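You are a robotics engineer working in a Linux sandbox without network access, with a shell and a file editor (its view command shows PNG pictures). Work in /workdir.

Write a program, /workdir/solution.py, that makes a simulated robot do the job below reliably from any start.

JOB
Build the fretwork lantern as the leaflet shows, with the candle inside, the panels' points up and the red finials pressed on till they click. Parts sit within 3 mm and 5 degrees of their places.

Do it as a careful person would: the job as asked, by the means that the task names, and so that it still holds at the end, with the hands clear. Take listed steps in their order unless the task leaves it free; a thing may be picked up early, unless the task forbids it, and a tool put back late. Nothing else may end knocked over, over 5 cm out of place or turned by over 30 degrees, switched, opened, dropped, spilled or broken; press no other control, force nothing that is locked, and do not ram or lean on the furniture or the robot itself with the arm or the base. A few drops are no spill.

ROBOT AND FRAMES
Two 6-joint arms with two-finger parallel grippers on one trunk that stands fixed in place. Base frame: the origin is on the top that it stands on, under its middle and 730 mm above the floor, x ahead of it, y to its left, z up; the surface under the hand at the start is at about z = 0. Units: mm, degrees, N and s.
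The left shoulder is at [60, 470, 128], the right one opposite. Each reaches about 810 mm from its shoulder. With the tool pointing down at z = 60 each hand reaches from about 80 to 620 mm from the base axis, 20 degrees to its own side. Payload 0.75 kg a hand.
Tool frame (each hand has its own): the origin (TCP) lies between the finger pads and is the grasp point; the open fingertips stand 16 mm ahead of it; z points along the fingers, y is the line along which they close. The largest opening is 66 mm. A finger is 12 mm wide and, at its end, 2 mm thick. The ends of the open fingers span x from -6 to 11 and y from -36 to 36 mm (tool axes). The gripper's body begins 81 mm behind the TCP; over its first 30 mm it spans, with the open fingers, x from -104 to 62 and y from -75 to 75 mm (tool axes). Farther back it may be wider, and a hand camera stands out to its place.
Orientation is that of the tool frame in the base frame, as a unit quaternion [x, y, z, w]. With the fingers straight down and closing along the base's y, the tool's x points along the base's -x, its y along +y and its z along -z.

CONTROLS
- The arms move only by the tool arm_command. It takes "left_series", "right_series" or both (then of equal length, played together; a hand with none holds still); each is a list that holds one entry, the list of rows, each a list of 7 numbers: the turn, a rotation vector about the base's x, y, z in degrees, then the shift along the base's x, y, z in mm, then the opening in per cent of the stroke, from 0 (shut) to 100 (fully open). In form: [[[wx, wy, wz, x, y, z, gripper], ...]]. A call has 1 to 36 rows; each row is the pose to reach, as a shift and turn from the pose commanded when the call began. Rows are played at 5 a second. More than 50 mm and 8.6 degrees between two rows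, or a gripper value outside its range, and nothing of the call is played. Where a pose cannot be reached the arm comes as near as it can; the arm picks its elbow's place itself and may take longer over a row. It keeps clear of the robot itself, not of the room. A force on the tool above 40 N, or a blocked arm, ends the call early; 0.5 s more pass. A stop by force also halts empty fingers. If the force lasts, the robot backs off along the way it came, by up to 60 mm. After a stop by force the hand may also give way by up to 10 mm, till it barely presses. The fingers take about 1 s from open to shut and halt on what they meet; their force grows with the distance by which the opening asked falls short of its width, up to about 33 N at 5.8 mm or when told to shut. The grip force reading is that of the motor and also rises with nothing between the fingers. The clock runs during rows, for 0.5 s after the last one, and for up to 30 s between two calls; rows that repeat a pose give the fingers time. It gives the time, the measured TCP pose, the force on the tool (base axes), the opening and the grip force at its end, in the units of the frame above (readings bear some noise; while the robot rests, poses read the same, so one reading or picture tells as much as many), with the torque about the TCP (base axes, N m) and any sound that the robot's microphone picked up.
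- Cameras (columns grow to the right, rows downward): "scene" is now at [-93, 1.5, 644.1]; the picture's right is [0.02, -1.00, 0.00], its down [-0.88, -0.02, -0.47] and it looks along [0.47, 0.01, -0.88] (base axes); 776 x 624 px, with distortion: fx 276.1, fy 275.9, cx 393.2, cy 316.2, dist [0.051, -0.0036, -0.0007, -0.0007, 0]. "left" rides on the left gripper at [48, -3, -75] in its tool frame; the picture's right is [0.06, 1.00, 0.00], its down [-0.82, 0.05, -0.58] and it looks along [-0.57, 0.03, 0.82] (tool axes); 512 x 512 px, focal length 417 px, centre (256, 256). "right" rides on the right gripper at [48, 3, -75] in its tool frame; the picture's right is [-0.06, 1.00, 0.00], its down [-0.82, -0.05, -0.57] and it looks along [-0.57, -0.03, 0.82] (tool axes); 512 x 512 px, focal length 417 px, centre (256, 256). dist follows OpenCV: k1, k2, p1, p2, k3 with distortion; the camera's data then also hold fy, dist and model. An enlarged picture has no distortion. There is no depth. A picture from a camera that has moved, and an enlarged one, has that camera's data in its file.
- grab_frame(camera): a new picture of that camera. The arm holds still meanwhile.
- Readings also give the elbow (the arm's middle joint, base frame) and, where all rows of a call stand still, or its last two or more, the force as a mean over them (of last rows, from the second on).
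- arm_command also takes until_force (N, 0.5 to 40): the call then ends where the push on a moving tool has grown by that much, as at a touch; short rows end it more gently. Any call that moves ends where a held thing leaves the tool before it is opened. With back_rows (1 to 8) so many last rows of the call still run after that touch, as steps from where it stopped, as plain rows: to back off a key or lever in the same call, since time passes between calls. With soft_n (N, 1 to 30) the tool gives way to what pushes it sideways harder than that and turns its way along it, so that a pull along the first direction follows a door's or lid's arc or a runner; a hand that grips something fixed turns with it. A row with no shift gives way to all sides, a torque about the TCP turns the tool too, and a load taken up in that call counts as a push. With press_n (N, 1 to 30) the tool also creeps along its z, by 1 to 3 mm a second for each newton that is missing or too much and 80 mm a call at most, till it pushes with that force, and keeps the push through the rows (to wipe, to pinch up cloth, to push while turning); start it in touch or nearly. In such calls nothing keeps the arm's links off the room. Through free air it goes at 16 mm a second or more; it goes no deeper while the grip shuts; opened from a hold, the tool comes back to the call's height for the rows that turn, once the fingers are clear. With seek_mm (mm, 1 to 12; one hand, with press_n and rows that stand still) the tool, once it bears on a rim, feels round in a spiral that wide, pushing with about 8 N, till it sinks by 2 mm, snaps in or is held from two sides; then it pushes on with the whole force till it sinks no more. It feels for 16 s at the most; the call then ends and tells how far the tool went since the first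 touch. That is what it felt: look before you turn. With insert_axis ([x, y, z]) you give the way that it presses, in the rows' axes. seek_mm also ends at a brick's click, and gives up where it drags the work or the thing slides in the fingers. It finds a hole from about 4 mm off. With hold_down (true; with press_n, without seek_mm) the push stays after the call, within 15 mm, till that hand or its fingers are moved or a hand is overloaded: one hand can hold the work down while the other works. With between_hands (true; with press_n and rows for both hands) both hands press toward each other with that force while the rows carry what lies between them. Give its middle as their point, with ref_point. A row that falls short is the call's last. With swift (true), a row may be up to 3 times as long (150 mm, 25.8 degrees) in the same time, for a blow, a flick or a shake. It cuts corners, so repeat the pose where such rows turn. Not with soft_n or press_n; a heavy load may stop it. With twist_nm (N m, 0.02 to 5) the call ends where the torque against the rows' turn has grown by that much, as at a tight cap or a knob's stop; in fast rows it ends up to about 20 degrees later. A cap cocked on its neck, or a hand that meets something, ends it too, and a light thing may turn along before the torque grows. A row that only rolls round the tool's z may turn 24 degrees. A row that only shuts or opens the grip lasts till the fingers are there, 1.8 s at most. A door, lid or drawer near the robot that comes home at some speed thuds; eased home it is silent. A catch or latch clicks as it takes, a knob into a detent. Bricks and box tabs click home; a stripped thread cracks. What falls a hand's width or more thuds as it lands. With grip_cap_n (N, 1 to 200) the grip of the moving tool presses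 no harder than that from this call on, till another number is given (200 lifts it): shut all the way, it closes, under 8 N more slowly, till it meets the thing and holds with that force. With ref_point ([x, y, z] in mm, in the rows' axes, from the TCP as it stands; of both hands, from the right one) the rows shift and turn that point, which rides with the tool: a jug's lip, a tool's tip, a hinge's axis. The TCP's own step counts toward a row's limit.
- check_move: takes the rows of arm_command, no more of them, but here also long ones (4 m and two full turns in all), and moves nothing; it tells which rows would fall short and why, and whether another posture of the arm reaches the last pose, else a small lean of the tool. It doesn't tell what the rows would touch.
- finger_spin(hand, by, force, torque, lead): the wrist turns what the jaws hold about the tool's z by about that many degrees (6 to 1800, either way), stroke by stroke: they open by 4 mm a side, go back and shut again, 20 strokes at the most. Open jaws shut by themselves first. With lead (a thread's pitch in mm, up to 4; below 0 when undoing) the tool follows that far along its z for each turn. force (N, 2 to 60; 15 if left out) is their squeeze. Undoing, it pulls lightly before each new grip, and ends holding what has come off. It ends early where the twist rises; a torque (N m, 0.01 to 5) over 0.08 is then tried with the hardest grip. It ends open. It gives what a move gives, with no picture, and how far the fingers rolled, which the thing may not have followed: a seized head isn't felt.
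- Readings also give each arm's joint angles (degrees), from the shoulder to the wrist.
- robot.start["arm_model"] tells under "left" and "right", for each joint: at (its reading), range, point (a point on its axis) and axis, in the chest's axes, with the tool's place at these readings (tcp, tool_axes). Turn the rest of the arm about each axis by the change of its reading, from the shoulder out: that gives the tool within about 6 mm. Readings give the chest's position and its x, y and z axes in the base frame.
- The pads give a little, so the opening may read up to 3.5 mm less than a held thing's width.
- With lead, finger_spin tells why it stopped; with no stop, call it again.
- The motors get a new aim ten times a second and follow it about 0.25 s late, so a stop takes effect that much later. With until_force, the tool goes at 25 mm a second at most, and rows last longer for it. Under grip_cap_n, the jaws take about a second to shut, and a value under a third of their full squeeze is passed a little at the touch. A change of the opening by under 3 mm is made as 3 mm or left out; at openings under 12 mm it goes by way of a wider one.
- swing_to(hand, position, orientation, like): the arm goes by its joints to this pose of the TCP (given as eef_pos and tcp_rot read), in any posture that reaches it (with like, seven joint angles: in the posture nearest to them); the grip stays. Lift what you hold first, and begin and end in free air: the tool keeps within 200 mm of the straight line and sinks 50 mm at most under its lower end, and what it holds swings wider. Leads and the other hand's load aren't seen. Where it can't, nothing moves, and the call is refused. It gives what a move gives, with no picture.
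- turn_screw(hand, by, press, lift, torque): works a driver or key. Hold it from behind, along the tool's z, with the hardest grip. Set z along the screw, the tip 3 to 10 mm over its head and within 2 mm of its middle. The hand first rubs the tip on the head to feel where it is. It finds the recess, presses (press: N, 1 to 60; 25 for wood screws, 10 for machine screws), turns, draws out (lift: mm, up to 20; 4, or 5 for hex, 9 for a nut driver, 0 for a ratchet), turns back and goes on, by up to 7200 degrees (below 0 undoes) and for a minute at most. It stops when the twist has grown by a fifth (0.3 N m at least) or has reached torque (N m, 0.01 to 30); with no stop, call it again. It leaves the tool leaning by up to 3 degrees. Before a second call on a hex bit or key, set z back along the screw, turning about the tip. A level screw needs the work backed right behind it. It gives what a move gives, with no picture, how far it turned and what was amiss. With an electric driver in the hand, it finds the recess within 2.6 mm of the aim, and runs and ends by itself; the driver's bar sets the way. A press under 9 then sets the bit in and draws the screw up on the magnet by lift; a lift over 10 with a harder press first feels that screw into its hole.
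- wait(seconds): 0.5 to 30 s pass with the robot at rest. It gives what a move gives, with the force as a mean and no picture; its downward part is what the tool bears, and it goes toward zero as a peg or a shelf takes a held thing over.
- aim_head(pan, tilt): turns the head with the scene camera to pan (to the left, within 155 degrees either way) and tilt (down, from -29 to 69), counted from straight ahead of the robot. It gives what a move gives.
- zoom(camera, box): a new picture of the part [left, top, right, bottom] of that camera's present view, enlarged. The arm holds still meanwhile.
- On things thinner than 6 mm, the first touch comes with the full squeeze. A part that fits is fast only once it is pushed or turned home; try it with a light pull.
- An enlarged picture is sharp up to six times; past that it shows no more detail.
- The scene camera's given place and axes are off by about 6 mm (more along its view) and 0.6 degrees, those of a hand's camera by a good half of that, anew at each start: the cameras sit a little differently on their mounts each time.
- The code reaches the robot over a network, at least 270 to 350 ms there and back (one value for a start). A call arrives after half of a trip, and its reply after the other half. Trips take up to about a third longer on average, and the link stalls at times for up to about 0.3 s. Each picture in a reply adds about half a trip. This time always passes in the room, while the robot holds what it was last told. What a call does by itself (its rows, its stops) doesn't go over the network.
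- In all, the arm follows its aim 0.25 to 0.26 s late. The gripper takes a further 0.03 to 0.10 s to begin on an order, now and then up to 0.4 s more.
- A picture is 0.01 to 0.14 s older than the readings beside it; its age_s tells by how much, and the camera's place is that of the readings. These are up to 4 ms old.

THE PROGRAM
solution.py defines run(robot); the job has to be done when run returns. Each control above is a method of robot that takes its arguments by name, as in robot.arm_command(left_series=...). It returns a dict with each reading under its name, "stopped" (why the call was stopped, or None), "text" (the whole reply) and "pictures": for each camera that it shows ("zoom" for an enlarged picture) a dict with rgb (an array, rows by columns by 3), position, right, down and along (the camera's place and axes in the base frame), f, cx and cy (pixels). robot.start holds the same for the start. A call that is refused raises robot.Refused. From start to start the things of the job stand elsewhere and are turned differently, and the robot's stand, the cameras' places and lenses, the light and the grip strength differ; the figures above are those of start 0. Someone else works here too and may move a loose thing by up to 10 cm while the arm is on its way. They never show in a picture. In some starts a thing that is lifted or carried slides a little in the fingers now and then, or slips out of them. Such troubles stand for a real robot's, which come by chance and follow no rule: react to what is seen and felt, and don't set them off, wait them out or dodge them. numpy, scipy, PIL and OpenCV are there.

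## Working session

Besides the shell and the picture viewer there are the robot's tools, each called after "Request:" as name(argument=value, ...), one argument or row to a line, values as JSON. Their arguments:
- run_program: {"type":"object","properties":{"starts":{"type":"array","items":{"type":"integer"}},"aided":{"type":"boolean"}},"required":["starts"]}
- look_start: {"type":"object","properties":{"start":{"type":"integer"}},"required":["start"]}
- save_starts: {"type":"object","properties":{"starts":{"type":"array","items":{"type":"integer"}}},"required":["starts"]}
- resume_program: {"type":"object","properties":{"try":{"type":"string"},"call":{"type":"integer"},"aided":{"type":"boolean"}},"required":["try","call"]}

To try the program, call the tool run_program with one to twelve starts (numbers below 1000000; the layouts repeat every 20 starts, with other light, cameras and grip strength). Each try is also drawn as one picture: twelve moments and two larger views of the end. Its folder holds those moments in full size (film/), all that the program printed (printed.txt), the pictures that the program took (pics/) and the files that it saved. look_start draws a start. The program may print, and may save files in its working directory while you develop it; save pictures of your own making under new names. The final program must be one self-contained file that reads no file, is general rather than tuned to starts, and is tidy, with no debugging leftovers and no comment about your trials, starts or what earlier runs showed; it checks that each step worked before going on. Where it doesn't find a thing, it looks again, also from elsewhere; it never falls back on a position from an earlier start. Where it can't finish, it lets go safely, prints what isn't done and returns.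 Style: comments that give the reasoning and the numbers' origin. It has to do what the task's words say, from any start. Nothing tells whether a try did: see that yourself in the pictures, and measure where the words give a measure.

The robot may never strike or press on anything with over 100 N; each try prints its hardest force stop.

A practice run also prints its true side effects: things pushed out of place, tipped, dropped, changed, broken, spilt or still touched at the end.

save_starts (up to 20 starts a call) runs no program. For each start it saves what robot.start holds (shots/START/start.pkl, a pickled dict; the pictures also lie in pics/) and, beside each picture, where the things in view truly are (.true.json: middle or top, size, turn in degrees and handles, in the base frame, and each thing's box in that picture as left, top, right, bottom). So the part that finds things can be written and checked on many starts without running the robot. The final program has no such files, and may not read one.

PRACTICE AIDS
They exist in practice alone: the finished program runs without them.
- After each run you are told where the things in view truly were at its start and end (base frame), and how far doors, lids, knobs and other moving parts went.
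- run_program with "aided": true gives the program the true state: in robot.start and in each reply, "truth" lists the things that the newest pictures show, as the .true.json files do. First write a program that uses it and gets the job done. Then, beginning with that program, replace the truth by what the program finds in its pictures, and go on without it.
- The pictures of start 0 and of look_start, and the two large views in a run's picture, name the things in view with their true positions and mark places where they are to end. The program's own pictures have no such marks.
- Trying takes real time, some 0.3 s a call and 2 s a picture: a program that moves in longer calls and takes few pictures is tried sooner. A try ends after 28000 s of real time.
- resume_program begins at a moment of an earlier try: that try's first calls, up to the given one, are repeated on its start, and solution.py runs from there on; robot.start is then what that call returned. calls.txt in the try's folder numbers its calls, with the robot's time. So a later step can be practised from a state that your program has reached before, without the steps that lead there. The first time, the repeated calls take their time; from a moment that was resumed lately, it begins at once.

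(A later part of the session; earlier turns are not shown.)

View /tmp/a.png

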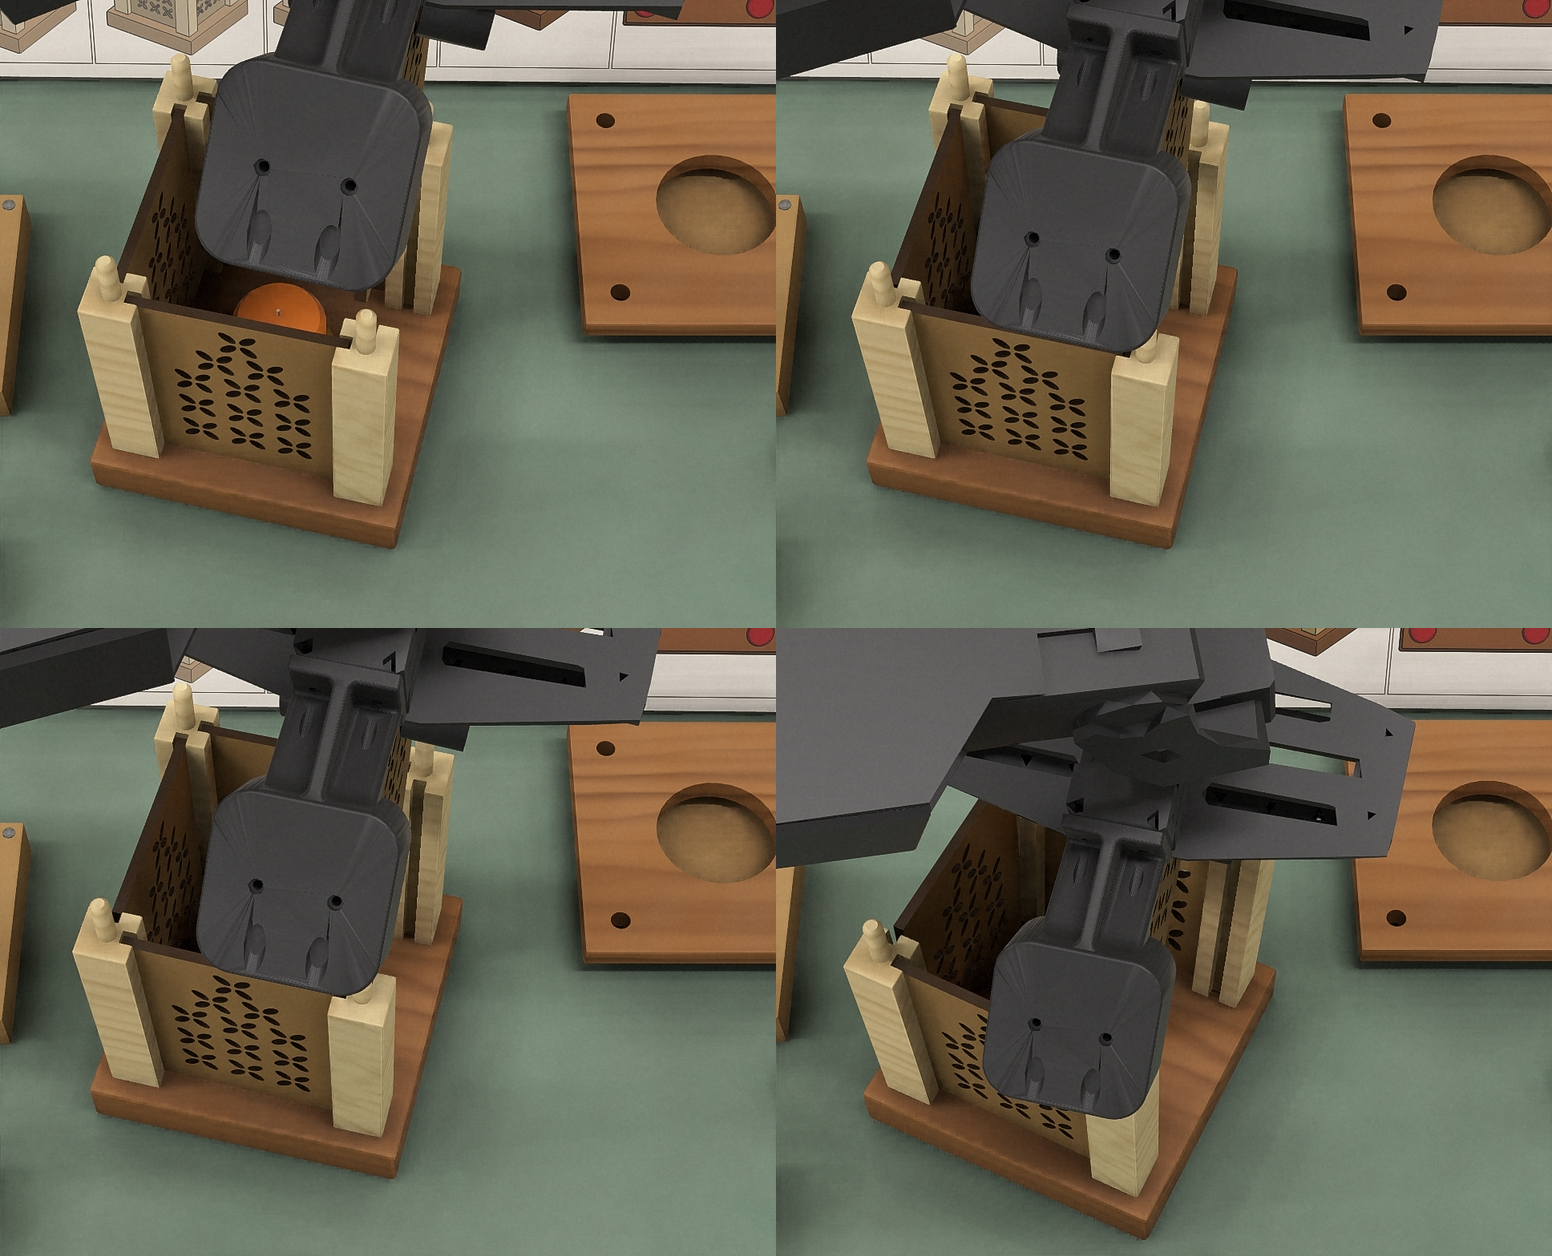

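```bash
cd /workdir && cat src/h_plan.py; grep -n "def spread_about" -A12 src/a_geom.py;  grep -n "def pointing" -A8 src/a_geom.py
```

```text
# ----------------------------------------------------------------------------
# Planning: which arm takes a part and how, and by what way it gets there.
# ----------------------------------------------------------------------------
class Thing:
    """A part of the kit. Once built in, it moves with the foot: seat is its pose in the foot's frame,
    and place is what that should be. home is where it was last taken from.
    It is done once it has been seen in its place, or has clicked there.
    tried are the arms and grasps with which it has been gone for where it is.
    Unless it is sure, it may rest otherwise than it seems to."""

    def __init__(self, kind, pose, rest, sure=True):
        self.kind, self.pose, self.rest, self.sure = kind, pose, rest, sure
        self.seat = self.place = self.home = None
        self.done, self.tried = False, []

    def solids(self):
        return self.kind.shape.placed(self.pose)

    @property
    def tumbled(self):
        return tilt_of(self.pose) > 10


BACK_OFF = 45.0         # the hand looks at a part from this far back, and leaves it that way
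SWEEP = np.array([8.0, 9.0, 7.5, 3.5, 4.5, 2.0])        # mm that the hand sweeps for a degree of each joint, at most
FINGER_POINTS = np.vstack([piece.surface(step) for piece, step in zip(FINGER, (4.0, 8.0))])
BODY_POINTS = np.vstack([piece.surface(11.0) for piece in HAND_BODY])
# The head's mast, which leans back, and the arms' own bases with their plates.
STAND = [(Solid(np.vstack([ring(46, 0), ring(34, 60), ring(25, 450, (-110, 0))])), frame())] + [
    (Solid(np.vstack([ring(r, z) for r, z in profile])), frame([60, y, 0]))
    for y in (470, -470) for profile in (((118, 0), (118, 14)), ((80, 0), (80, 80), (60, 170)))]


class Room:
    """Tells how much room an arm has, with its fingers at some opening and maybe a part in them."""

    def __init__(self, arm, solids, opening, load=None, hold=None):
        self.arm = arm
        self.planes = [np.c_[s.planes[:, :3] @ T[:3, :3].T, s.planes[:, 3] - s.planes[:, :3] @ T[:3, :3].T @ T[:3, 3]]
                       for s, T in solids]
        corners = [apply(T, s.corners) for s, T in solids]
        self.low, self.high = np.array([c.min(axis=0) for c in corners]), np.array([c.max(axis=0) for c in corners])
        finger = FINGER_POINTS + (0, opening / 2, 0)
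        self.points = np.vstack([finger, finger * (1, -1, 1), BODY_POINTS])
        # The fingertips are known best; farther up the hand, up to 6 mm are kept in reserve.
        self.reserve = np.clip((10 - self.points[:, 2]) / 15, 0, 6)
        if load is not None:
            self.points = np.vstack([self.points, apply(hold, load.cloud)])
            self.reserve = np.r_[self.reserve, np.zeros(len(load.cloud))]
        self.reserve = np.r_[self.reserve, np.full(8, 45.0)]        # the forearm's half thickness

    def at(self, q, enough):
        """The least gap at these readings; any gap over enough counts as enough."""
        elbow, wrist, tool = self.arm.links(q + self.arm.errors[:6])
        points = np.vstack([apply(tool, self.points), np.linspace(wrist, 0.6 * elbow + 0.4 * wrist, 8)])
        points += self.arm.errors[12:]
        gap = min(enough, (points[:, 2] - self.reserve).min())
        low, high = points - (self.reserve + enough)[:, None], points + (self.reserve + enough)[:, None]
        for k in np.flatnonzero(((self.low < high.max(axis=0)) & (self.high > low.min(axis=0))).all(axis=1)):
            near = ((low < self.high[k]) & (high > self.low[k])).all(axis=1)
            if near.any():
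                planes = self.planes[k]
                gap = min(gap, ((points[near] @ planes[:, :3].T + planes[:, 3]).max(axis=1) - self.reserve[near]).min())
        return gap

    def along(self, T, way, margin):
        """The least gap, up to 8 mm, as the tool moves from T by way; below zero where that takes a joint
        within margin of its limit."""
        path = self.arm.readings(np.array([shifted(T, way * t) for t in np.linspace(1, 0, 2 + int(norm(way) / 12))]))
        return min(self.at(q, 8.0) for q in path) if self.arm.allows(path, margin).all() else -99.0

    def way_out(self, q, margin):
        """Joint angles from q to where the arm has margin to spare: straight up, or else back along the fingers."""
        T, least = self.arm.tool_at(q), min(self.at(q, margin), 3.0) - 1.0
        for way in (UP, -T[:3, 2], unit(UP + unit(self.arm.shoulder - T[:3, 3]))):
            path = [q]
            while path[-1] is not None and least <= (gap := self.at(path[-1], margin)) < margin:
                path.append(self.arm.joints_for(shifted(T, 10.0 * len(path) * way), margin=-1.0))
            if path[-1] is not None and gap >= margin:
                return path
        return None

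    def is_clear(self, a, b, margin):
        steps = int(np.abs(b - a) @ SWEEP / max(margin, 12)) + 2
        order = sorted(np.linspace(0, 1, steps + 1)[1:-1], key=lambda t: abs(t - 0.5) * 7 % 1)
        return all(self.at(a + (b - a) * t, margin) >= 0.9 * margin for t in order)

    def vias(self, a, b, margin):
        """Postures to pass on the way from a to b: the shortest way through a web of random ones."""
        if self.is_clear(a, b, margin):
            return [a, b]
        rng = np.random.default_rng(0)
        drawn = a + (b - a) * rng.uniform(-0.1, 1.1, (90, 1)).clip(0, 1) + rng.normal(size=(90, 6)) * (9, 10, 12, 0, 10, 0)
        drawn = np.clip(drawn - np.outer(rng.uniform(0, 1, 90), (0, 18, 0, 0, 0, 0)), Arm.LOW + 1, Arm.HIGH - 1)
        nodes = np.array([a, b] + [q for q in drawn if self.at(q, margin + 5) >= margin + 5])
        cost = lengths((nodes[:, None] - nodes[None]) * SWEEP) + 60.0
        checked = set()
        for _ in range(150):
            distance, before = dijkstra(cost, indices=1, return_predecessors=True)
            if not np.isfinite(distance[0]):
                break
            way = [0]
            while way[-1] != 1:
                way.append(before[way[-1]])
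            for i, j in zip(way, way[1:]):
                if (i, j) not in checked and not self.is_clear(nodes[i], nodes[j], margin):
                    cost[i, j] = cost[j, i] = np.inf
                    break
                checked.add((i, j))
            else:
                return list(nodes[way])
        return None

    def route(self, q):
        """Rows of joint angles from where the arm is to q: up, across and down, with as much room as can be had."""
        for margin in (24.0, 14.0, 7.0):
            up, down = self.way_out(self.arm.q, margin), self.way_out(q, margin)
            vias = self.vias(up[-1], down[-1], margin) if up and down else None
            if vias:
                across = [row for a, b in zip(vias, vias[1:]) for row in self.arm.between(a, b, pace=1.4 * margin + 2)]
                return up[1:] + across + down[-2::-1]
        raise Trouble(f"the {self.arm.name} arm has no free way there")


def strain(arm, poses, rise, margin=2.0):
    """A price on tool poses near the joints' limits, where the arm is stretched or clumsy, at the pose itself
    and rise above it. Poses with the palm within 190 mm of the arm's own base are often refused."""
    prices = []
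    for T in (poses, shifted(poses, rise * UP)):
        q = arm.readings(T)
        waist, _, elbow, roll, bend, spin = np.moveaxis(q, -1, 0)
        palm = lengths(T[..., :3, 3] - 80 * T[..., :3, 2] - (arm.shoulder - 28 * UP))
        over = np.stack([waist - 68, 48 - elbow, abs(roll) - 80, 30 - bend, bend - 112, abs(spin) - 140, 195 - palm], axis=-1)
        price = np.maximum(over, 0) ** 2 @ (1 / np.array([72, 168, 600, 144, 120, 300, 144]))
        possible = arm.allows(q, margin) & (T[..., 2, 2] < -0.45)       # flatter fingers bring the hand to the table
        prices.append(np.where(possible, price + (roll / 150) ** 2 + (spin / 250) ** 2, np.inf))
    return np.maximum(*prices)


def grasps(holds):
    """The tool's poses in a part's frame, each with its price.
    A leaning fingertip is raised so that its corner goes no lower."""
    for point, bearing, lean, price in holds:
        R, a = pointing(bearing, lean), np.radians(lean)
        yield frame(np.add(point, (4.0 * abs(np.cos(a)) + 5.5 * abs(np.sin(a))) * UP) - R @ PAD, R), price


def steep_holds(kind):
    """Further holds, from the side and from below, for a part that has tumbled: all in which the fingers miss it."""
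    finger = FINGER_POINTS + (0, kind.width / 2 + 1.5, 0)
    both = np.vstack([finger, finger * (1, -1, 1)])
    holds = [((0, 0, kind.waist - 5.5), bearing, lean, 0.0) for bearing in sorted({hold[1] for hold in kind.holds})
             for lean in range(-165, 181, 15) if kind.waist and not -60 < lean < 60]
    return [hold for hold, (grasp, _) in zip(holds, grasps(holds))
            if all(solid.distance(apply(inv(T) @ grasp, both)).min() > 0 for solid, T in kind.shape.solids)]


def turned(kind, poses):
    """For each pose, all those in which the part looks the same."""
    return np.array(poses)[:, None] @ np.array([frame(R=rot_z(a)) for a in kind.turns])


def handling(arms, kind, poses, rise):
    """The price of having a part at each of these poses, for every arm and grasp, whatever stands round it.
    The prices at both ends of a move add up to the move's."""
    poses = turned(kind, poses)
    return np.array([strain(arm, poses @ grasp, rise).min(axis=1) + price / 2
                     for arm in arms for grasp, price in grasps(kind.holds)]).T


def best_station(room, kind, poses, grasp, rise, limit=np.inf, held=False):
    """Of a part's poses, the one at which this grasp comes cheapest, and its price. The hand must be free there,
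    and to move along its fingers and straight up by rise; coming near to what is under its tips costs nothing.
    A plan keeps some margin, which may be used up once the part is held: a fingertip may then touch down first."""
    poses = turned(kind, poses).reshape(-1, 4, 4)
    least, margin = (-3.0, 0.0) if held else (0.3, 2.0)
    prices, best = strain(room.arm, poses @ grasp, rise, margin), (limit, None)
    for k in np.argsort(prices):
        if prices[k] >= best[0]:
            break
        gap = room.at(room.arm.readings(poses[k] @ grasp), 8.0)
        if gap > least:
            T = shifted(poses[k] @ grasp, 5 * UP)
            gap = min(room.along(T, -BACK_OFF * T[:3, 2], margin / 2), room.along(T, (rise - 5) * UP, margin / 2))
        if gap > least and prices[k] + (8.0 - gap) / 3 < best[0]:
            best = (prices[k] + (8.0 - gap) / 3, poses[k])
    return best


class Plan:
    """Which arm takes a thing, which turn of it is counted from, the tool's pose in that frame, and where it goes."""

    def __init__(self, thing, arm, turn, grasp, goal, cost):
        self.thing, self.arm, self.turn, self.grasp, self.goal, self.cost = thing, arm, turn, grasp, goal, cost


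def make_plan(arms, solids, thing, lift, goals, rise, holds=None):
    """The cheapest way to take a thing, lift it, and lower it from rise to one of goals; None if there is none."""
    kind, best = thing.kind, Plan(thing, None, None, None, None, 99.0)
    rooms = [Room(arm, solids, kind.opening) for arm in arms]
    # A camera's error may put a thing a few millimetres into the table.
    start = shifted(thing.pose, max(-apply(thing.pose, kind.cloud)[:, 2].min(), 0) * UP)
    for (grasp, price), room in itertools.product(grasps(holds or kind.holds), rooms):
        price += 2.0 * sum(arm is room.arm and np.allclose(grasp, other) for arm, other in thing.tried)
        here, source = best_station(room, kind, [start], grasp, lift, best.cost - price)
        if source is not None:
            there, goal = best_station(room, kind, goals, grasp, rise, best.cost - price - here)
            if goal is not None:
                best = Plan(thing, room.arm, inv(start) @ source, grasp, goal, price + here + there)
    return best if best.arm else None
70:def spread_about(pivot, T, sigma):
71-    """The covariance of the pose T, if it may shift along and turn about the axes of pivot by sigma."""
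72-    J = np.eye(6)
73-    J[:3, 3:] = np.radians(np.cross(np.eye(3), T[:3, 3] - pivot[:3, 3])).T
74-    root = J @ np.kron(np.eye(2), pivot[:3, :3]) * sigma
75-    return root @ root.T
76-
77-
78-def norm(v):
79-    return float(np.linalg.norm(v))
80-
81-
82-def lengths(v):
112:def pointing(yaw, lean=0.0, roll=0.0):
113-    """Tool axes with the fingers down and the hand's camera looking towards the bearing yaw;
114-    with lean the fingers point ahead along that bearing."""
115-    return rot_z(yaw) @ rot_y(-lean) @ rot_x(roll) @ np.diag([-1.0, 1.0, -1.0])
116-
```

```bash
cd /workdir && for s in 43 39 42; do echo "== $s"; grep -B5 -A4 TROUBLE runs/037_start$s/log.txt | grep -v "settle\|guides\|checkpoint" | sed -E 's/ +/ /g; s/\[ /[/g' | cut -c1-330; done; echo == 49; grep -B3 -A5 "finial isn" runs/037_start49/log.txt | cut -c1-150;  n=$(grep -m1 "cup direct" runs/037_start49/log.txt | cut -d' ' -f1); dev/lg 037 49 $n $((n+70)) all | cut -c1-150
```

```text
== 43
509 1139 seen 1.0 [-1.46 1.21 -0.67 0.3 -0.02 0. ]
516 1151 hold [-0.17 0.03 -0.66 -0.03 0.99 0.27] 21.5
517 1153 ! arm_command None ["right hand out of reach, approached as far as the arm can: row 1 (row 1: the arm would meet the robot's body; short by 4.0 mm and 0.0 degrees)"]
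517 1153 TROUBLE the right arm was stopped: out of reach
531 1169 ! arm_command None ["right hand out of reach, approached as far as the arm can: row 1 (row 1: the arm would meet the robot's body; short by 9.0 mm and 0.0 degrees)"]
531 1169 TROUBLE the right arm was stopped: out of reach
547 1190 seen 1.0 [-1.03 0.3 -0.16 -0.1 -0.08 0. ]
547 1190 finial direct right 0.7 lean 10 [209.6, -120.5, -1.2, -0.1, -0.1, -0.1] [194.6, 13.0, 138.8, 0.0, 0.0, 0.2]
550 1201 seen 0.97 [2.37 -0.38 -0.88 -0.11 -0.33 0. ]
== 39
46 124 hold [0.59 -0.45 0.07 0.24 0.08 -0.12] 35.8
52 140 seen 0.92 [1.02 -0.54 -0.01 0.14 -0.29 0. ]
52 140 finial ASIDE left 5.4 lean 10 [280.8, 36.8, -0.3, 0.3, -0.4, -60.0] [310.0, 340.0, 0.0, 0.0, 0.0, 60.0]
54 152 seen 0.0 [0. 0. 0. 0. 0. 0.]
54 152 TROUBLE the finial isn't where it was
64 162 found finial 0 [225.8, 58.9, -0.3, 0.2, -0.5, 0.0]
64 162 finial ASIDE left 6.8 lean 30 [372.8, -84.4, -0.4, 0.1, -1.0, -60.0] [270.0, -160.0, 0.0, -0.0, -0.0, -90.0]
66 180 seen 0.95 [1.4 -0.82 -1.8 0.03 -0.11 0. ]
== 42
65 196 hold [1.97 -0.77 -1.92 -0.26 -0.17 -0.11] 20.8
75 214 seen 1.0 [0.81 -0.88 -1.95 -0.26 -0.26 0. ]
75 214 foot direct left 0.3 lean 0 [164.8, 17.7, 0.2, 0.1, -0.1, -49.0] [235.0, 45.0, 0.0, -0.0, -0.0, -120.0]
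77 218 seen 0.07 [5.62 -2.97 0.49 0.07 0.13 -0.03]
77 218 TROUBLE the foot isn't where it was
87 228 found foot 0 [155.5, -62.1, 0.5, -0.2, -0.3, 43.0]
89 241 refound foot 0 [155.4, -61.9, 0.1, -0.1, -0.0, 43.1]
89 241 foot direct right 0.2 lean 0 [155.4, -61.9, 0.1, 0.0, -0.1, -136.9] [235.0, 45.0, 0.0, -0.0, -0.0, -120.0]
91 248 seen 1.0 [0.02 -0.27 0.27 -0.09 -0.09 0.04]
== 49
699 1444 checkpoint install11
699 1444 finial direct right 0.3 lean 0 [394.1, -16.7, -0.5, 0.0, -1.0, 0.0] [288.7, -23.0, 138.8, 0.0, 0.0, 60.1]
701 1452    seen 0.0 [0. 0. 0. 0. 0. 0.]
701 1452 TROUBLE the finial isn't where it was
711 1466    found finial 0 [420.2, -81.6, -0.4, 0.2, -0.9, -0.0]
713 1479    refound finial 0 [419.5, -82.7, -0.3, -0.5, -0.1, -0.0]
713 1479 finial direct right 0.3 lean 0 [419.5, -82.7, -0.3, -0.5, 0.1, 60.0] [288.7, -23.0, 138.8, 0.0, 0.0, 60.1]
715 1486    seen 0.97 [-0.07  0.01 -0.24 -0.64 -0.08 -0.  ]
717 1492       settle [-0.13  0.67 -1.46] [-0.09  0.07 -0.12] [ 0.06  0.29 -0.25 -0.01  0.07  0.18]
94 255 calibrated [250.1, 42.4, 0.1, -0.0, -0.1, -104.9] [-0.67 -0.28 0.46 0.01 0.04 -0.07] [13, 14] [-0.61 -0.31 0.22 1.38 1.45 -0.5 0.96 0.64 1.59 0
94 255 checkpoint place_foot0
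94 255 cup direct left 0.7 lean 0 [410.1, 56.7, -0.1, -0.1, 0.7, -45.0] [250.1, 42.4, 18.8, -0.0, -0.0, -59.9]
96 262 seen 0.97 [0.24 1.05 -0.06 -0.53 -0.74 0. ]
98 268 settle [-1.71 1.3 -2.32] [0.33 0.34 -0. ] [0.03 0.07 0.34 0.04 0.06 0.02]
99 270 settle [1.66 -1.66 0.56] [-0.31 -0.34 -0.1 ] [0. 0.12 -0.34 -0.06 -0.24 -0.08]
103 276 hold [-2.3 -0.6 -2.39 -0.25 -0.59 0.21] 44.4
106 281 try 0 miss [1.3 -1.8 10.49] 10.5 turn [-0.25 0.02 0.03] F [-0.5, 0.3, -1.6] reg [0.29 1.05 -0.44]
107 285 settle [-0.67 0.94 0.85] [0.23 0.01 0.11] [0.07 -0.12 0.03 -0.09 0.3 0.22]
108 287 settle [-0.46 0.61 0.84] [0.14 -0.03 0.12] [0.06 -0.12 0.03 -0.09 0.2 0.22]
112 292 try 1 miss [-0.27 -0.41 -0.31] -0.3 turn [-0.44 0.07 -0.24] F [-1.5, 4.0, 2.6] reg [0.18 0.84 -0.18]
114 297 settle [-0.03 -1.84 -0.4 ] [-0.05 -0.01 -0.24] [0.09 0.3 -0.43 0.02 0.08 -0.16]
115 299 settle [0.9 0.6 -1.88] [0.17 0.09 -0.02] [-0.14 0.25 -0.03 0.02 -0.02 -0.16]
119 304 try 2 miss [1.58 -0.81 -0.39] -0.4 turn [-0.56 -0.26 -0.1 ] F [-1.2, 2.1, 5.0] reg [0.11 0.82 -0.11]
121 310 settle [0.26 0.3 -2.4 ] [0.22 -0.01 -0.12] [0. 0.29 0. -0.1 -0.1 -0.07]
122 312 settle [-0.83 0.98 -0.97] [0.28 0.22 -0.04] [0. 0.09 0.05 0.1 0.2 -0.07]
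126 317 try 3 miss [0.48 -0.61 -0.47] -0.5 turn [-0.46 -0.34 -0.01] F [-0.2, 1.2, 6.1] reg [0.12 0.86 0.12]
128 322 settle [-0.9 0.37 -0.84] [0.16 0.1 -0.25] [0.07 0.07 0.06 0.03 0.06 -0.2 ]
129 324 settle [1.8 -1.11 2.79] [-0.3 -0.31 -0.09] [-0.07 -0.18 -0.28 -0.17 0.06 -0.1 ]
133 329 try 4 miss [0.09 0.18 -0.49] -0.5 turn [-0.61 -0.09 -0.04] F [-1.1, 1.3, 5.3] reg [0.02 0.76 -0.26]
135 334 settle [0.33 -0.66 -1.51] [-0.15 -0.07 -0.14] [-0. 0.14 0.08 0. -0.38 -0.14]
136 336 settle [0.23 -0.38 0.78] [-0.22 -0.1 0.17] [-0.01 -0.14 0.08 0. -0.18 0.16]
140 341 try 5 miss [0.16 0.24 -0.49] -0.5 turn [-0.45 -0.02 0.19] F [-0.5, 1.0, 6.1] reg [0.2 0.71 0.08]
142 347 settle [0.76 -1.58 1.68] [-0.15 -0.03 0.17] [-0.02 0.08 -0.49 0.03 0.26 0.13]
143 349 settle [0.22 -0.96 0.1 ] [-0.16 0.06 -0.08] [-0.03 0.08 -0.16 0.13 -0.04 -0.17]
147 354 try 6 miss [-0.49 0.23 -0.57] -0.6 turn [-0.35 -0.24 0.09] F [0.0, 0.3, 3.6] reg [0.07 1.03 -0.33]
149 359 settle [-1.53 1.3 -0.22] [0.21 -0. 0.09] [0.14 -0.18 0.35 -0.09 0.01 0.27]
150 361 settle [-1.01 0.3 -0.01] [0.16 -0.02 0. ] [0.14 -0.03 0.05 -0.09 0.11 0.17]
154 366 try 7 miss [0.83 0.13 -0.55] -0.6 turn [-0.34 -0.13 0.04] F [-1.3, 2.3, 2.8] reg [0.36 0.73 -0.24]
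156 372 settle [-1.29 0.77 -2.15] [0.1 0.22 0.02] [0.03 0.07 0.33 0.18 -0.22 -0.02]
157 374 settle [0.86 -1.25 -0.43] [-0.33 -0.17 -0. ] [-0.03 0.05 0. -0.02 -0.42 -0.02]
161 379 try 8 miss [0.76 -0.3 -0.48] -0.5 turn [-0.44 -0.33 0.02] F [-0.7, 0.6, 2.1] reg [0.16 0.93 0.13]
163 384 settle [-0.27 0.92 -1.01] [0.24 0.1 0.16] [-0.02 0.08 0.07 0. 0.1 0.15]
164 386 settle [0.28 0.4 -0.54] [0.11 -0.05 0.11] [-0.01 0.05 0.02 -0.1 0. 0.15]
```

```bash
cd /workdir && wc -l src/*.py && cat src/i_cell.py
```

```text
   116 src/a_geom.py
   149 src/b_shape.py
   209 src/c_parts.py
   177 src/d_fit.py
   260 src/e_arm.py
    88 src/f_calib.py
   170 src/g_survey.py
   212 src/h_plan.py
   352 src/i_cell.py
   448 src/j_job.py
  2181 total


# ----------------------------------------------------------------------------
# The work table: what stands on it, and the moves that every step is made of.
# ----------------------------------------------------------------------------
class Table:
    def __init__(self, robot):
        self.robot = robot
        self.rng = np.random.default_rng(0)
        self.arms = [Arm(robot, "left"), Arm(robot, "right")]
        self.calibration = Calibration(self.arms)
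        self.things, self.lost, self.leaflet, self.racks = [], [], [], []
        self.foot = None
        robot.aim_head(pan=0, tilt=62)          # from here on the head stays still, so that it can be calibrated
        self.head = View(robot.grab_frame(camera="scene")["pictures"]["scene"])

    # -- what is where --
    def solids(self, but=()):
        """All that stands on the table."""
        but = [*but, *(arm.load for arm in self.arms)]
        return STAND + self.leaflet + self.racks + [s for thing in self.things if thing not in but for s in thing.solids()]

    def loose(self, kind=None):
        return [thing for thing in self.things if kind in (None, thing.kind) and thing.seat is None]

    def built(self, kind=None):
        return [thing for thing in self.things if kind in (None, thing.kind) and thing.seat is not None]

    def lacking(self, kind):
        return kind.count - sum(thing.kind is kind for thing in self.things)

    @property
    def busy(self):
        """The arm that holds something, if any."""
        return next((arm for arm in self.arms if arm.load), None)

    def forget(self, thing):
        self.things.remove(thing)
        self.lost.append(thing)
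        if thing is self.foot:
            self.foot = None

    def lantern(self, parts):
        """The foot and these parts as one shape."""
        shape = FOOT.shape
        for part in parts:
            shape = shape.joined(part.kind.shape, part.seat)
        return shape

    def put(self, thing, pose):
        thing.pose = pose
        if thing is self.foot:
            for part in self.built():
                part.pose = pose @ part.seat

    def fit(self, views, thing, guesses, sigma, tries=700):
        """The best fit of a thing from any of these guesses, with everything else hiding it."""
        others = self.solids(but=[thing])
        others += [s for arm in self.arms if arm.load not in (None, thing) for s in arm.load.solids()]
        fits = [fit_pose(views, thing.kind.shape, guess, sigma, others, tries) for guess in guesses]
        return max(fits, key=lambda fit: fit.merit)

    # -- the head's view --
    def head_shot(self, point):
        """The sharpest picture that the head can give of what is round a point."""
        half = self.head.size / 12
        middle = np.clip(self.head.project(point), half, self.head.size - half)
        view = View(self.robot.zoom(camera="scene", box=np.r_[middle - half, middle + half].tolist())["pictures"]["zoom"])
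        view.pose, view.screens = self.head.pose, [s for arm in self.arms for s in arm.solids()]
        return view

    def find(self, view, kind, count, anywhere, but=None):
        """Poses and rests of up to count further parts in a picture: as the kit is laid out, or however they are."""
        known = [thing for thing in self.things if thing not in (but, *(arm.load for arm in self.arms))]
        floors = []
        if anywhere and (kind.round or kind is POST):       # their colour shows against the foot and the roof
            floors = self.racks + [s for thing in known if thing.kind in (FOOT, ROOF) for s in thing.solids()]
        search = Search(view, self.leaflet + [s for thing in known for s in thing.solids()], floors)
        racked = [thing.pose for thing in self.loose(kind) if thing.rest.rack and thing in known]
        return search.find(kind, count, kind.rests + kind.leanings if anywhere else kind.rests[:1], racked)

    def search(self, view, anywhere):
        """Looks in a picture for the parts that are lacking."""
        for kind in (POST, PANEL, FOOT, ROOF, COWL, CUP, CANDLE, FINIAL):       # the tall ones hide the others
            for pose, rest in self.find(view, kind, self.lacking(kind), anywhere) if self.lacking(kind) else []:
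                thing = Thing(kind, pose, rest, sure=not anywhere or bool(rest.rack))
                thing.tried = next((old.tried for old in self.lost if old.kind is kind and apart(old.pose, pose) < 15), [])
                self.things.append(thing)
                self.racks += [(rest.rack, upright(pose))] if rest.rack else []
                log('   found', kind.name, (kind.rests + kind.leanings).index(rest), brief(pose))  # dev
        self.foot = next(iter(self.loose(FOOT)), None)

    def overview(self):
        self.use(self.busy)
        view = overview(self.robot)
        view.pose, view.screens = self.head.pose, [s for arm in self.arms for s in arm.solids()]
        return view

    def survey(self):
        """Finds the leaflet and the kit as it is laid out, with its racks."""
        view = self.overview()
        self.things, self.racks = [self.foot] if self.foot else [], []
        self.leaflet = find_leaflet(view)
        self.search(view, anywhere=False)

    def locate(self):
        """Makes sure that everything is where it was, and looks for what isn't."""
        view = self.overview()
        self.follow_lantern(view)
        for thing in self.loose():
            if thing is not self.foot and thing not in [arm.load for arm in self.arms]:
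                fit = self.fit([view], thing, [thing.pose], np.multiply(thing.rest.sigma, (0.7, 0.7, 0.3, 1, 1, 0.4)))
                if fit.support < 0.55 and fit.count > 15:
                    log('   gone', thing.kind.name, brief(thing.pose), fit.support, fit.count)  # dev
                    self.forget(thing)
                elif fit.support > 0.7 and apart(fit.pose, thing.pose) > 3:
                    thing.pose = fit.pose
        self.search(view, anywhere=True)

    def follow_lantern(self, view):
        """Finds the lantern again, though it may have been moved by 10 cm and turned."""
        if self.foot is None or self.foot in [arm.load for arm in self.arms]:
            return
        parts, here = self.built(), self.foot.pose
        shape, others = self.lantern(parts), self.solids(but=[self.foot] + parts)
        fit = fit_pose([view], shape, here, [3, 3, 0.3, 0.1, 0.1, 2], others)
        if fit.support < 0.65:
            search = Search(view, [])
            likeness = [(kind, search.likeness(kind)) for kind in {FOOT} | {part.kind for part in parts}]
            core = {kind: np.vstack([apply(part.seat, kind.core) for part in parts if part.kind is kind] or [kind.core])
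                    for kind, _ in likeness}
            guesses = [nudged(here, [x, y, 0, 0, 0, a]) for x in range(-120, 121, 8) for y in range(-120, 121, 8)
                       for a in range(-40, 45, 10)]
            guesses.sort(key=lambda T: -sum(sample(image, view.project(apply(T, core[kind]))).sum() for kind, image in likeness))
            fit = max((fit_pose([view], shape, T, [5, 5, 0.3, 0.1, 0.1, 5], [], tries=700) for T in guesses[:12]),
                      key=lambda fit: fit.merit)
        if fit.support < 0.55 and parts:
            raise Trouble("the lantern is not to be seen")
        if fit.support < 0.55:
            self.forget(self.foot)
        elif apart(fit.pose, here) > 2 or abs(difference(fit.pose, here)[5]) > 1:
            log('   lantern moved', difference(fit.pose, here))  # dev
            self.put(self.foot, upright(shifted(fit.pose, -fit.pose[2, 3] * UP)))

    def needed(self, kind):
        """The loose parts of a kind, of which there must be one."""
        if not self.loose(kind):
            self.hunt(kind)
        if not self.loose(kind):
            raise Trouble(f"no {kind.name} is to be seen")
        return self.loose(kind)

    def hunt_all(self):
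        for kind in KIT:
            if self.lacking(kind):
                self.hunt(kind)

    def hunt(self, kind):
        """Looks for a lacking part with the hands' cameras, first where the head can't see.
        An arm that isn't calibrated sees things up to 30 mm off, and would take known ones for new."""
        points = table_grid(25.0).reshape(-1, 3) + 10 * UP
        points = points[(points[:, 0] < 520) & (np.abs(points[:, 1]) < 420)]
        solids, wanted = self.solids(), self.lacking(kind)
        worth = 1.0 + 12 * hidden(self.head.eye, points, solids + [s for arm in self.arms for s in arm.solids()], 8.0)
        for arm, _ in itertools.product(self.ready or self.arms, range(4)):
            if self.lacking(kind) < wanted:
                return
            self.use(arm)
            room, view, best = self.room(arm), View(self.robot.start["pictures"][arm.name]), None
            for q in arm.viewpoints(points, 330, 450, self.rng)[:80]:
                view.pose = arm.camera_at(q)
                seen = view.shows(points, 25) & (view.project(points)[:, 1] < 300) & (lengths(points - view.eye) < 550)
                seen[seen] = ~hidden(view.eye, points[seen], solids, 5.0)
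                if (best is None or worth @ seen > worth @ best[1]) and room.at(q, 45.0) >= 45.0:
                    best = (q, seen)
            if best:
                self.go(arm, best[0], Arm.STROKE)
                worth[best[1]] *= 0.1
                self.search(arm.look(), anywhere=True)

    # -- moves --
    def room(self, arm):
        others = [s for other in self.arms if other is not arm for s in other.solids()]
        return Room(arm, self.solids() + others, max(arm.opening, arm.asked), arm.load and arm.load.kind, arm.hold)

    def go(self, arm, q, opening=None):
        if q is None:
            raise Trouble(f"the {arm.name} arm can't reach that far")
        arm.fix_aim()
        arm.asked = arm.asked if opening is None else opening
        arm.follow(self.room(arm).route(q))

    def use(self, arm):
        """Parks every other arm beside its own base, where it is out of the way and of the head's view."""
        for other in self.arms:
            q = other.joints_for(frame([250, -430 * other.side, 260], pointing(0)))
            if other is not arm and np.abs(q - other.q).max() > 8:
                self.go(other, q)

    # -- calibration --
    def calibrate(self, arm):
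        """Looks at the foot from one posture after another, each the most telling, till none tells much."""
        cal, misses = self.calibration, 0
        for _ in range(10):
            room, solids = self.room(arm), self.solids(but=[self.foot])
            marks = apply(cal.foot, [(*c, FOOT_TOP) for c in CORNERS + square(62)])
            choice = [q for q in arm.viewpoints([apply(cal.foot, FOOT_TOP * UP)], 230, 360, self.rng)[:70]
                      if hidden(arm.camera_at(q)[:3, 3], marks, solids, 3.0).sum() < 2 and room.at(q, 45.0) >= 45.0][:35]
            q = max(choice, key=lambda q: cal.worth(arm, q) - np.abs(q - arm.q).max() / 150, default=None)
            if q is None or cal.worth(arm, q) < 1.0:
                return
            self.use(arm)
            self.go(arm, q)
            misses = 0 if cal.observe(arm, arm.look(), solids) else misses + 1
            if misses > 1:
                raise Trouble("the foot isn't where it was")
            self.put(self.foot, cal.foot)

    def calibrate_all(self):
        """First the arms; then the head's camera, good to 6 mm and 0.6 degrees, is made to agree with them."""
        vague = not self.calibration.sights
        self.calibration.new_place(upright(shifted(self.foot.pose, -self.foot.pose[2, 3] * UP)), 8 if vague else 3, 1.5)
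        for arm in sorted(self.arms, key=lambda arm: apart(arm.tool, self.foot.pose)):
            self.calibrate(arm)
        self.use(None)
        view = self.head_shot(self.foot.pose[:3, 3])
        spread = spread_about(frame(view.eye), self.foot.pose, [5, 5, 7, 0.5, 0.5, 0.5]) * (1.0 if vague else 0.16)
        fit = fit_pose([view], FOOT.shape, self.foot.pose, spread, self.solids(but=[self.foot]), tries=5000)
        if fit.support < 0.65:
            raise Trouble("the foot isn't where it was")
        self.head.correct(self.foot.pose @ inv(fit.pose))
        log('calibrated', brief(self.foot.pose), difference(fit.pose, self.foot.pose), [sum(s[0] is arm for s in self.calibration.sights) for arm in self.arms], *[arm.errors for arm in self.arms])  # dev

    @property
    def ready(self):
        """The arms that have seen enough of the foot to be trusted."""
        return [arm for arm in self.arms if sum(sight[0] is arm for sight in self.calibration.sights) >= 3]

    # -- taking and leaving --
    def see(self, thing, view):
        """Puts a thing's pose right from a hand's picture, in which it may also turn up elsewhere or in another rest."""
        kind, before = thing.kind, thing.pose
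        if thing.sure:
            # Only from close by is it clear which way a post's grooves face.
            guesses = [before @ frame(R=rot_z(a)) for a in (QUARTERS if kind is POST else [0])]
            fit = self.fit([view], thing, guesses, [*thing.rest.sigma[:5], min(thing.rest.sigma[5], 3)], 2500)
            log('   seen', round(fit.support, 2), difference(fit.pose, before))  # dev
            if fit.support > 0.7:
                thing.pose = fit.pose
                return
        found = self.find(view, kind, 1, anywhere=True, but=thing)
        if not found:
            self.forget(thing)
            raise Trouble(f"the {kind.name} isn't where it was")
        (thing.pose, thing.rest), thing.sure = found[0], True
        log('   refound', kind.name, (kind.rests + kind.leanings).index(thing.rest), brief(thing.pose))  # dev
        if apart(thing.pose, before) > 15:
            thing.tried = []

    def examine(self, thing):
        """Takes a hand's camera to a thing: from afar it can't be told how a fallen part lies."""
        core, solids = apply(thing.pose, thing.kind.core), self.solids(but=[thing])
        for arm in sorted(self.ready, key=lambda arm: norm(arm.shoulder - core[0])):
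            room, near = self.room(arm), 150 + 2 * thing.kind.radius
            choice = [q for q in arm.viewpoints([core.mean(axis=0)], near, near + 90, self.rng)[:80]
                      if not hidden(arm.camera_at(q)[:3, 3], core, solids, 2.0).any() and room.at(q, 30.0) >= 30.0]
            if choice:
                self.use(arm)
                self.go(arm, min(choice, key=lambda q: strain(arm, arm.tool_at(q), 0)), Arm.STROKE)
                return self.see(thing, arm.look())

    def see_load(self, arm, views, sigma):
        """Finds how the hand holds its part. The first picture is the hand's own.
        A part may slide down and swing between the pads, but it can hardly move across them."""
        thing, tool = arm.load, views[0].tool
        guess, pad = tool @ arm.hold, tool @ frame(PAD)
        fit = self.fit(views, thing, [guess], spread_about(pad, guess, [sigma] * 6))
        for enough, slides, swings, spread in ((0.92, (0, 5, 10), [0], [2.5, 0.6, 2.5, 1.2, 2.5, 0.8]),
                                               (0.7, (0, 10, 20), range(-45, 46, 15), [4, 1, 4, 2, 5, 1.5])):
            if fit.support < enough:
                guesses = [shifted(pad @ frame(R=rot_y(swing)) @ inv(pad) @ guess, -slide * UP)
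                           for slide in slides for swing in swings]
                other = self.fit(views, thing, guesses, spread_about(pad, guess, spread), 7500 // len(guesses))
                fit = other if other.merit > fit.merit + 0.15 * fit.count else fit
        if fit.support < 0.65 and len(views) > 1:       # the cameras disagree: go by the nearer one
            return self.see_load(arm, views[:1], sigma)
        if fit.support < 0.6:
            raise Trouble(f"the {thing.kind.name} isn't in the fingers as it should be")
        if norm(difference(fit.pose @ inv(guess) @ pad, pad)[:3]) > 2.5 or norm(difference(fit.pose, guess)[3:]) > 4: log('   SLID', round(fit.support, 2), difference(fit.pose @ inv(guess) @ pad, pad))  # dev
        thing.pose, arm.hold = fit.pose, inv(tool) @ fit.pose

    def vantage(self, arm, T):
        """The nearest posture back along the fingers from T at which the hand has 12 mm to spare."""
        room = self.room(arm)
        for back, up in itertools.product(np.arange(BACK_OFF, 140, 10), (0, 15)):
            q = arm.joints_for(shifted(T, up * UP - back * T[:3, 2]))
            if q is not None and room.at(q, 12.0) >= 12.0:
                return q
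        return arm.joints_for(shifted(T, -BACK_OFF * T[:3, 2]))

    def take(self, plan, lift):
        """Looks at the thing from close by, grips it and lifts it.
        Returns False, with the thing's pose put right, if that isn't what the plan counted on."""
        arm, thing, kind = plan.arm, plan.thing, plan.thing.kind
        before, turn = thing.pose, plan.turn
        self.use(arm)
        thing.tried.append((arm, plan.grasp))
        self.go(arm, self.vantage(arm, before @ turn @ plan.grasp), kind.opening)
        self.see(thing, arm.look())
        if apart(thing.pose, before) > 5 or norm(difference(thing.pose, before)[3:]) > 8:
            del thing.tried[-1:]
            return False
        T = thing.pose @ turn @ plan.grasp
        arm.slide(shifted(T, -25 * T[:3, 2]), pace=8)
        arm.slide(T, pace=6)
        if norm(difference(arm.tool, T)[:3]) > 8:
            raise Trouble(f"the fingers can't get round the {kind.name}")
        arm.settle(T, PAD, within=1.0, tries=2)
        hold = inv(arm.tool) @ thing.pose @ turn
        hold[1, 3] = inv(plan.grasp)[1, 3]          # the fingers centre what they close on
        arm.grip(0.0)
        if not max(kind.width - 4.5, 1.2) < arm.opening < kind.width + 1.5:        # the pads give by up to 3.5 mm
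            raise Trouble(f"the fingers didn't close on the {kind.name}")
        arm.load, arm.hold, thing.home = thing, hold, thing.pose @ turn
        arm.slide(shifted(arm.tool, lift * UP), pace=4, free=False)
        self.see_load(arm, [arm.look()], 1.5)
        log('   hold', difference(arm.hold, inv(plan.grasp)), arm.opening)  # dev
        return True

    def leave(self, arm):
        """Opens the fingers and draws them back. The thing is taken to stay where the hand had it."""
        thing = arm.load
        thing.pose, arm.load, arm.hold = arm.carried, None, None
        arm.grip(thing.kind.opening)
        arm.draw_back(BACK_OFF)

    def set_down(self, arm, goal):
        """Puts the held thing on the table, and looks how it stays there."""
        thing = arm.load
        self.go(arm, arm.joints_for(shifted(goal, 12 * UP) @ inv(arm.hold)))
        for push in (2.0, 5.0, 8.0):
            self.see_load(arm, [arm.look()], 0.5)
            arm.slide(shifted(goal, -push * UP) @ inv(arm.hold), pace=3, free=False)
            if arm.carried[2, 3] - goal[2, 3] < 1.5 + push / 4:
                break
        else:
            raise Trouble(f"something lies where the {thing.kind.name} was to go")
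        self.leave(arm)
        thing.rest, thing.tried = thing.kind.standing, []
        thing.sure = tilt_of(goal) < 1 and thing.rest is not None
        thing.pose = upright(thing.pose) if thing.sure else thing.pose
        self.see(thing, arm.look())
```

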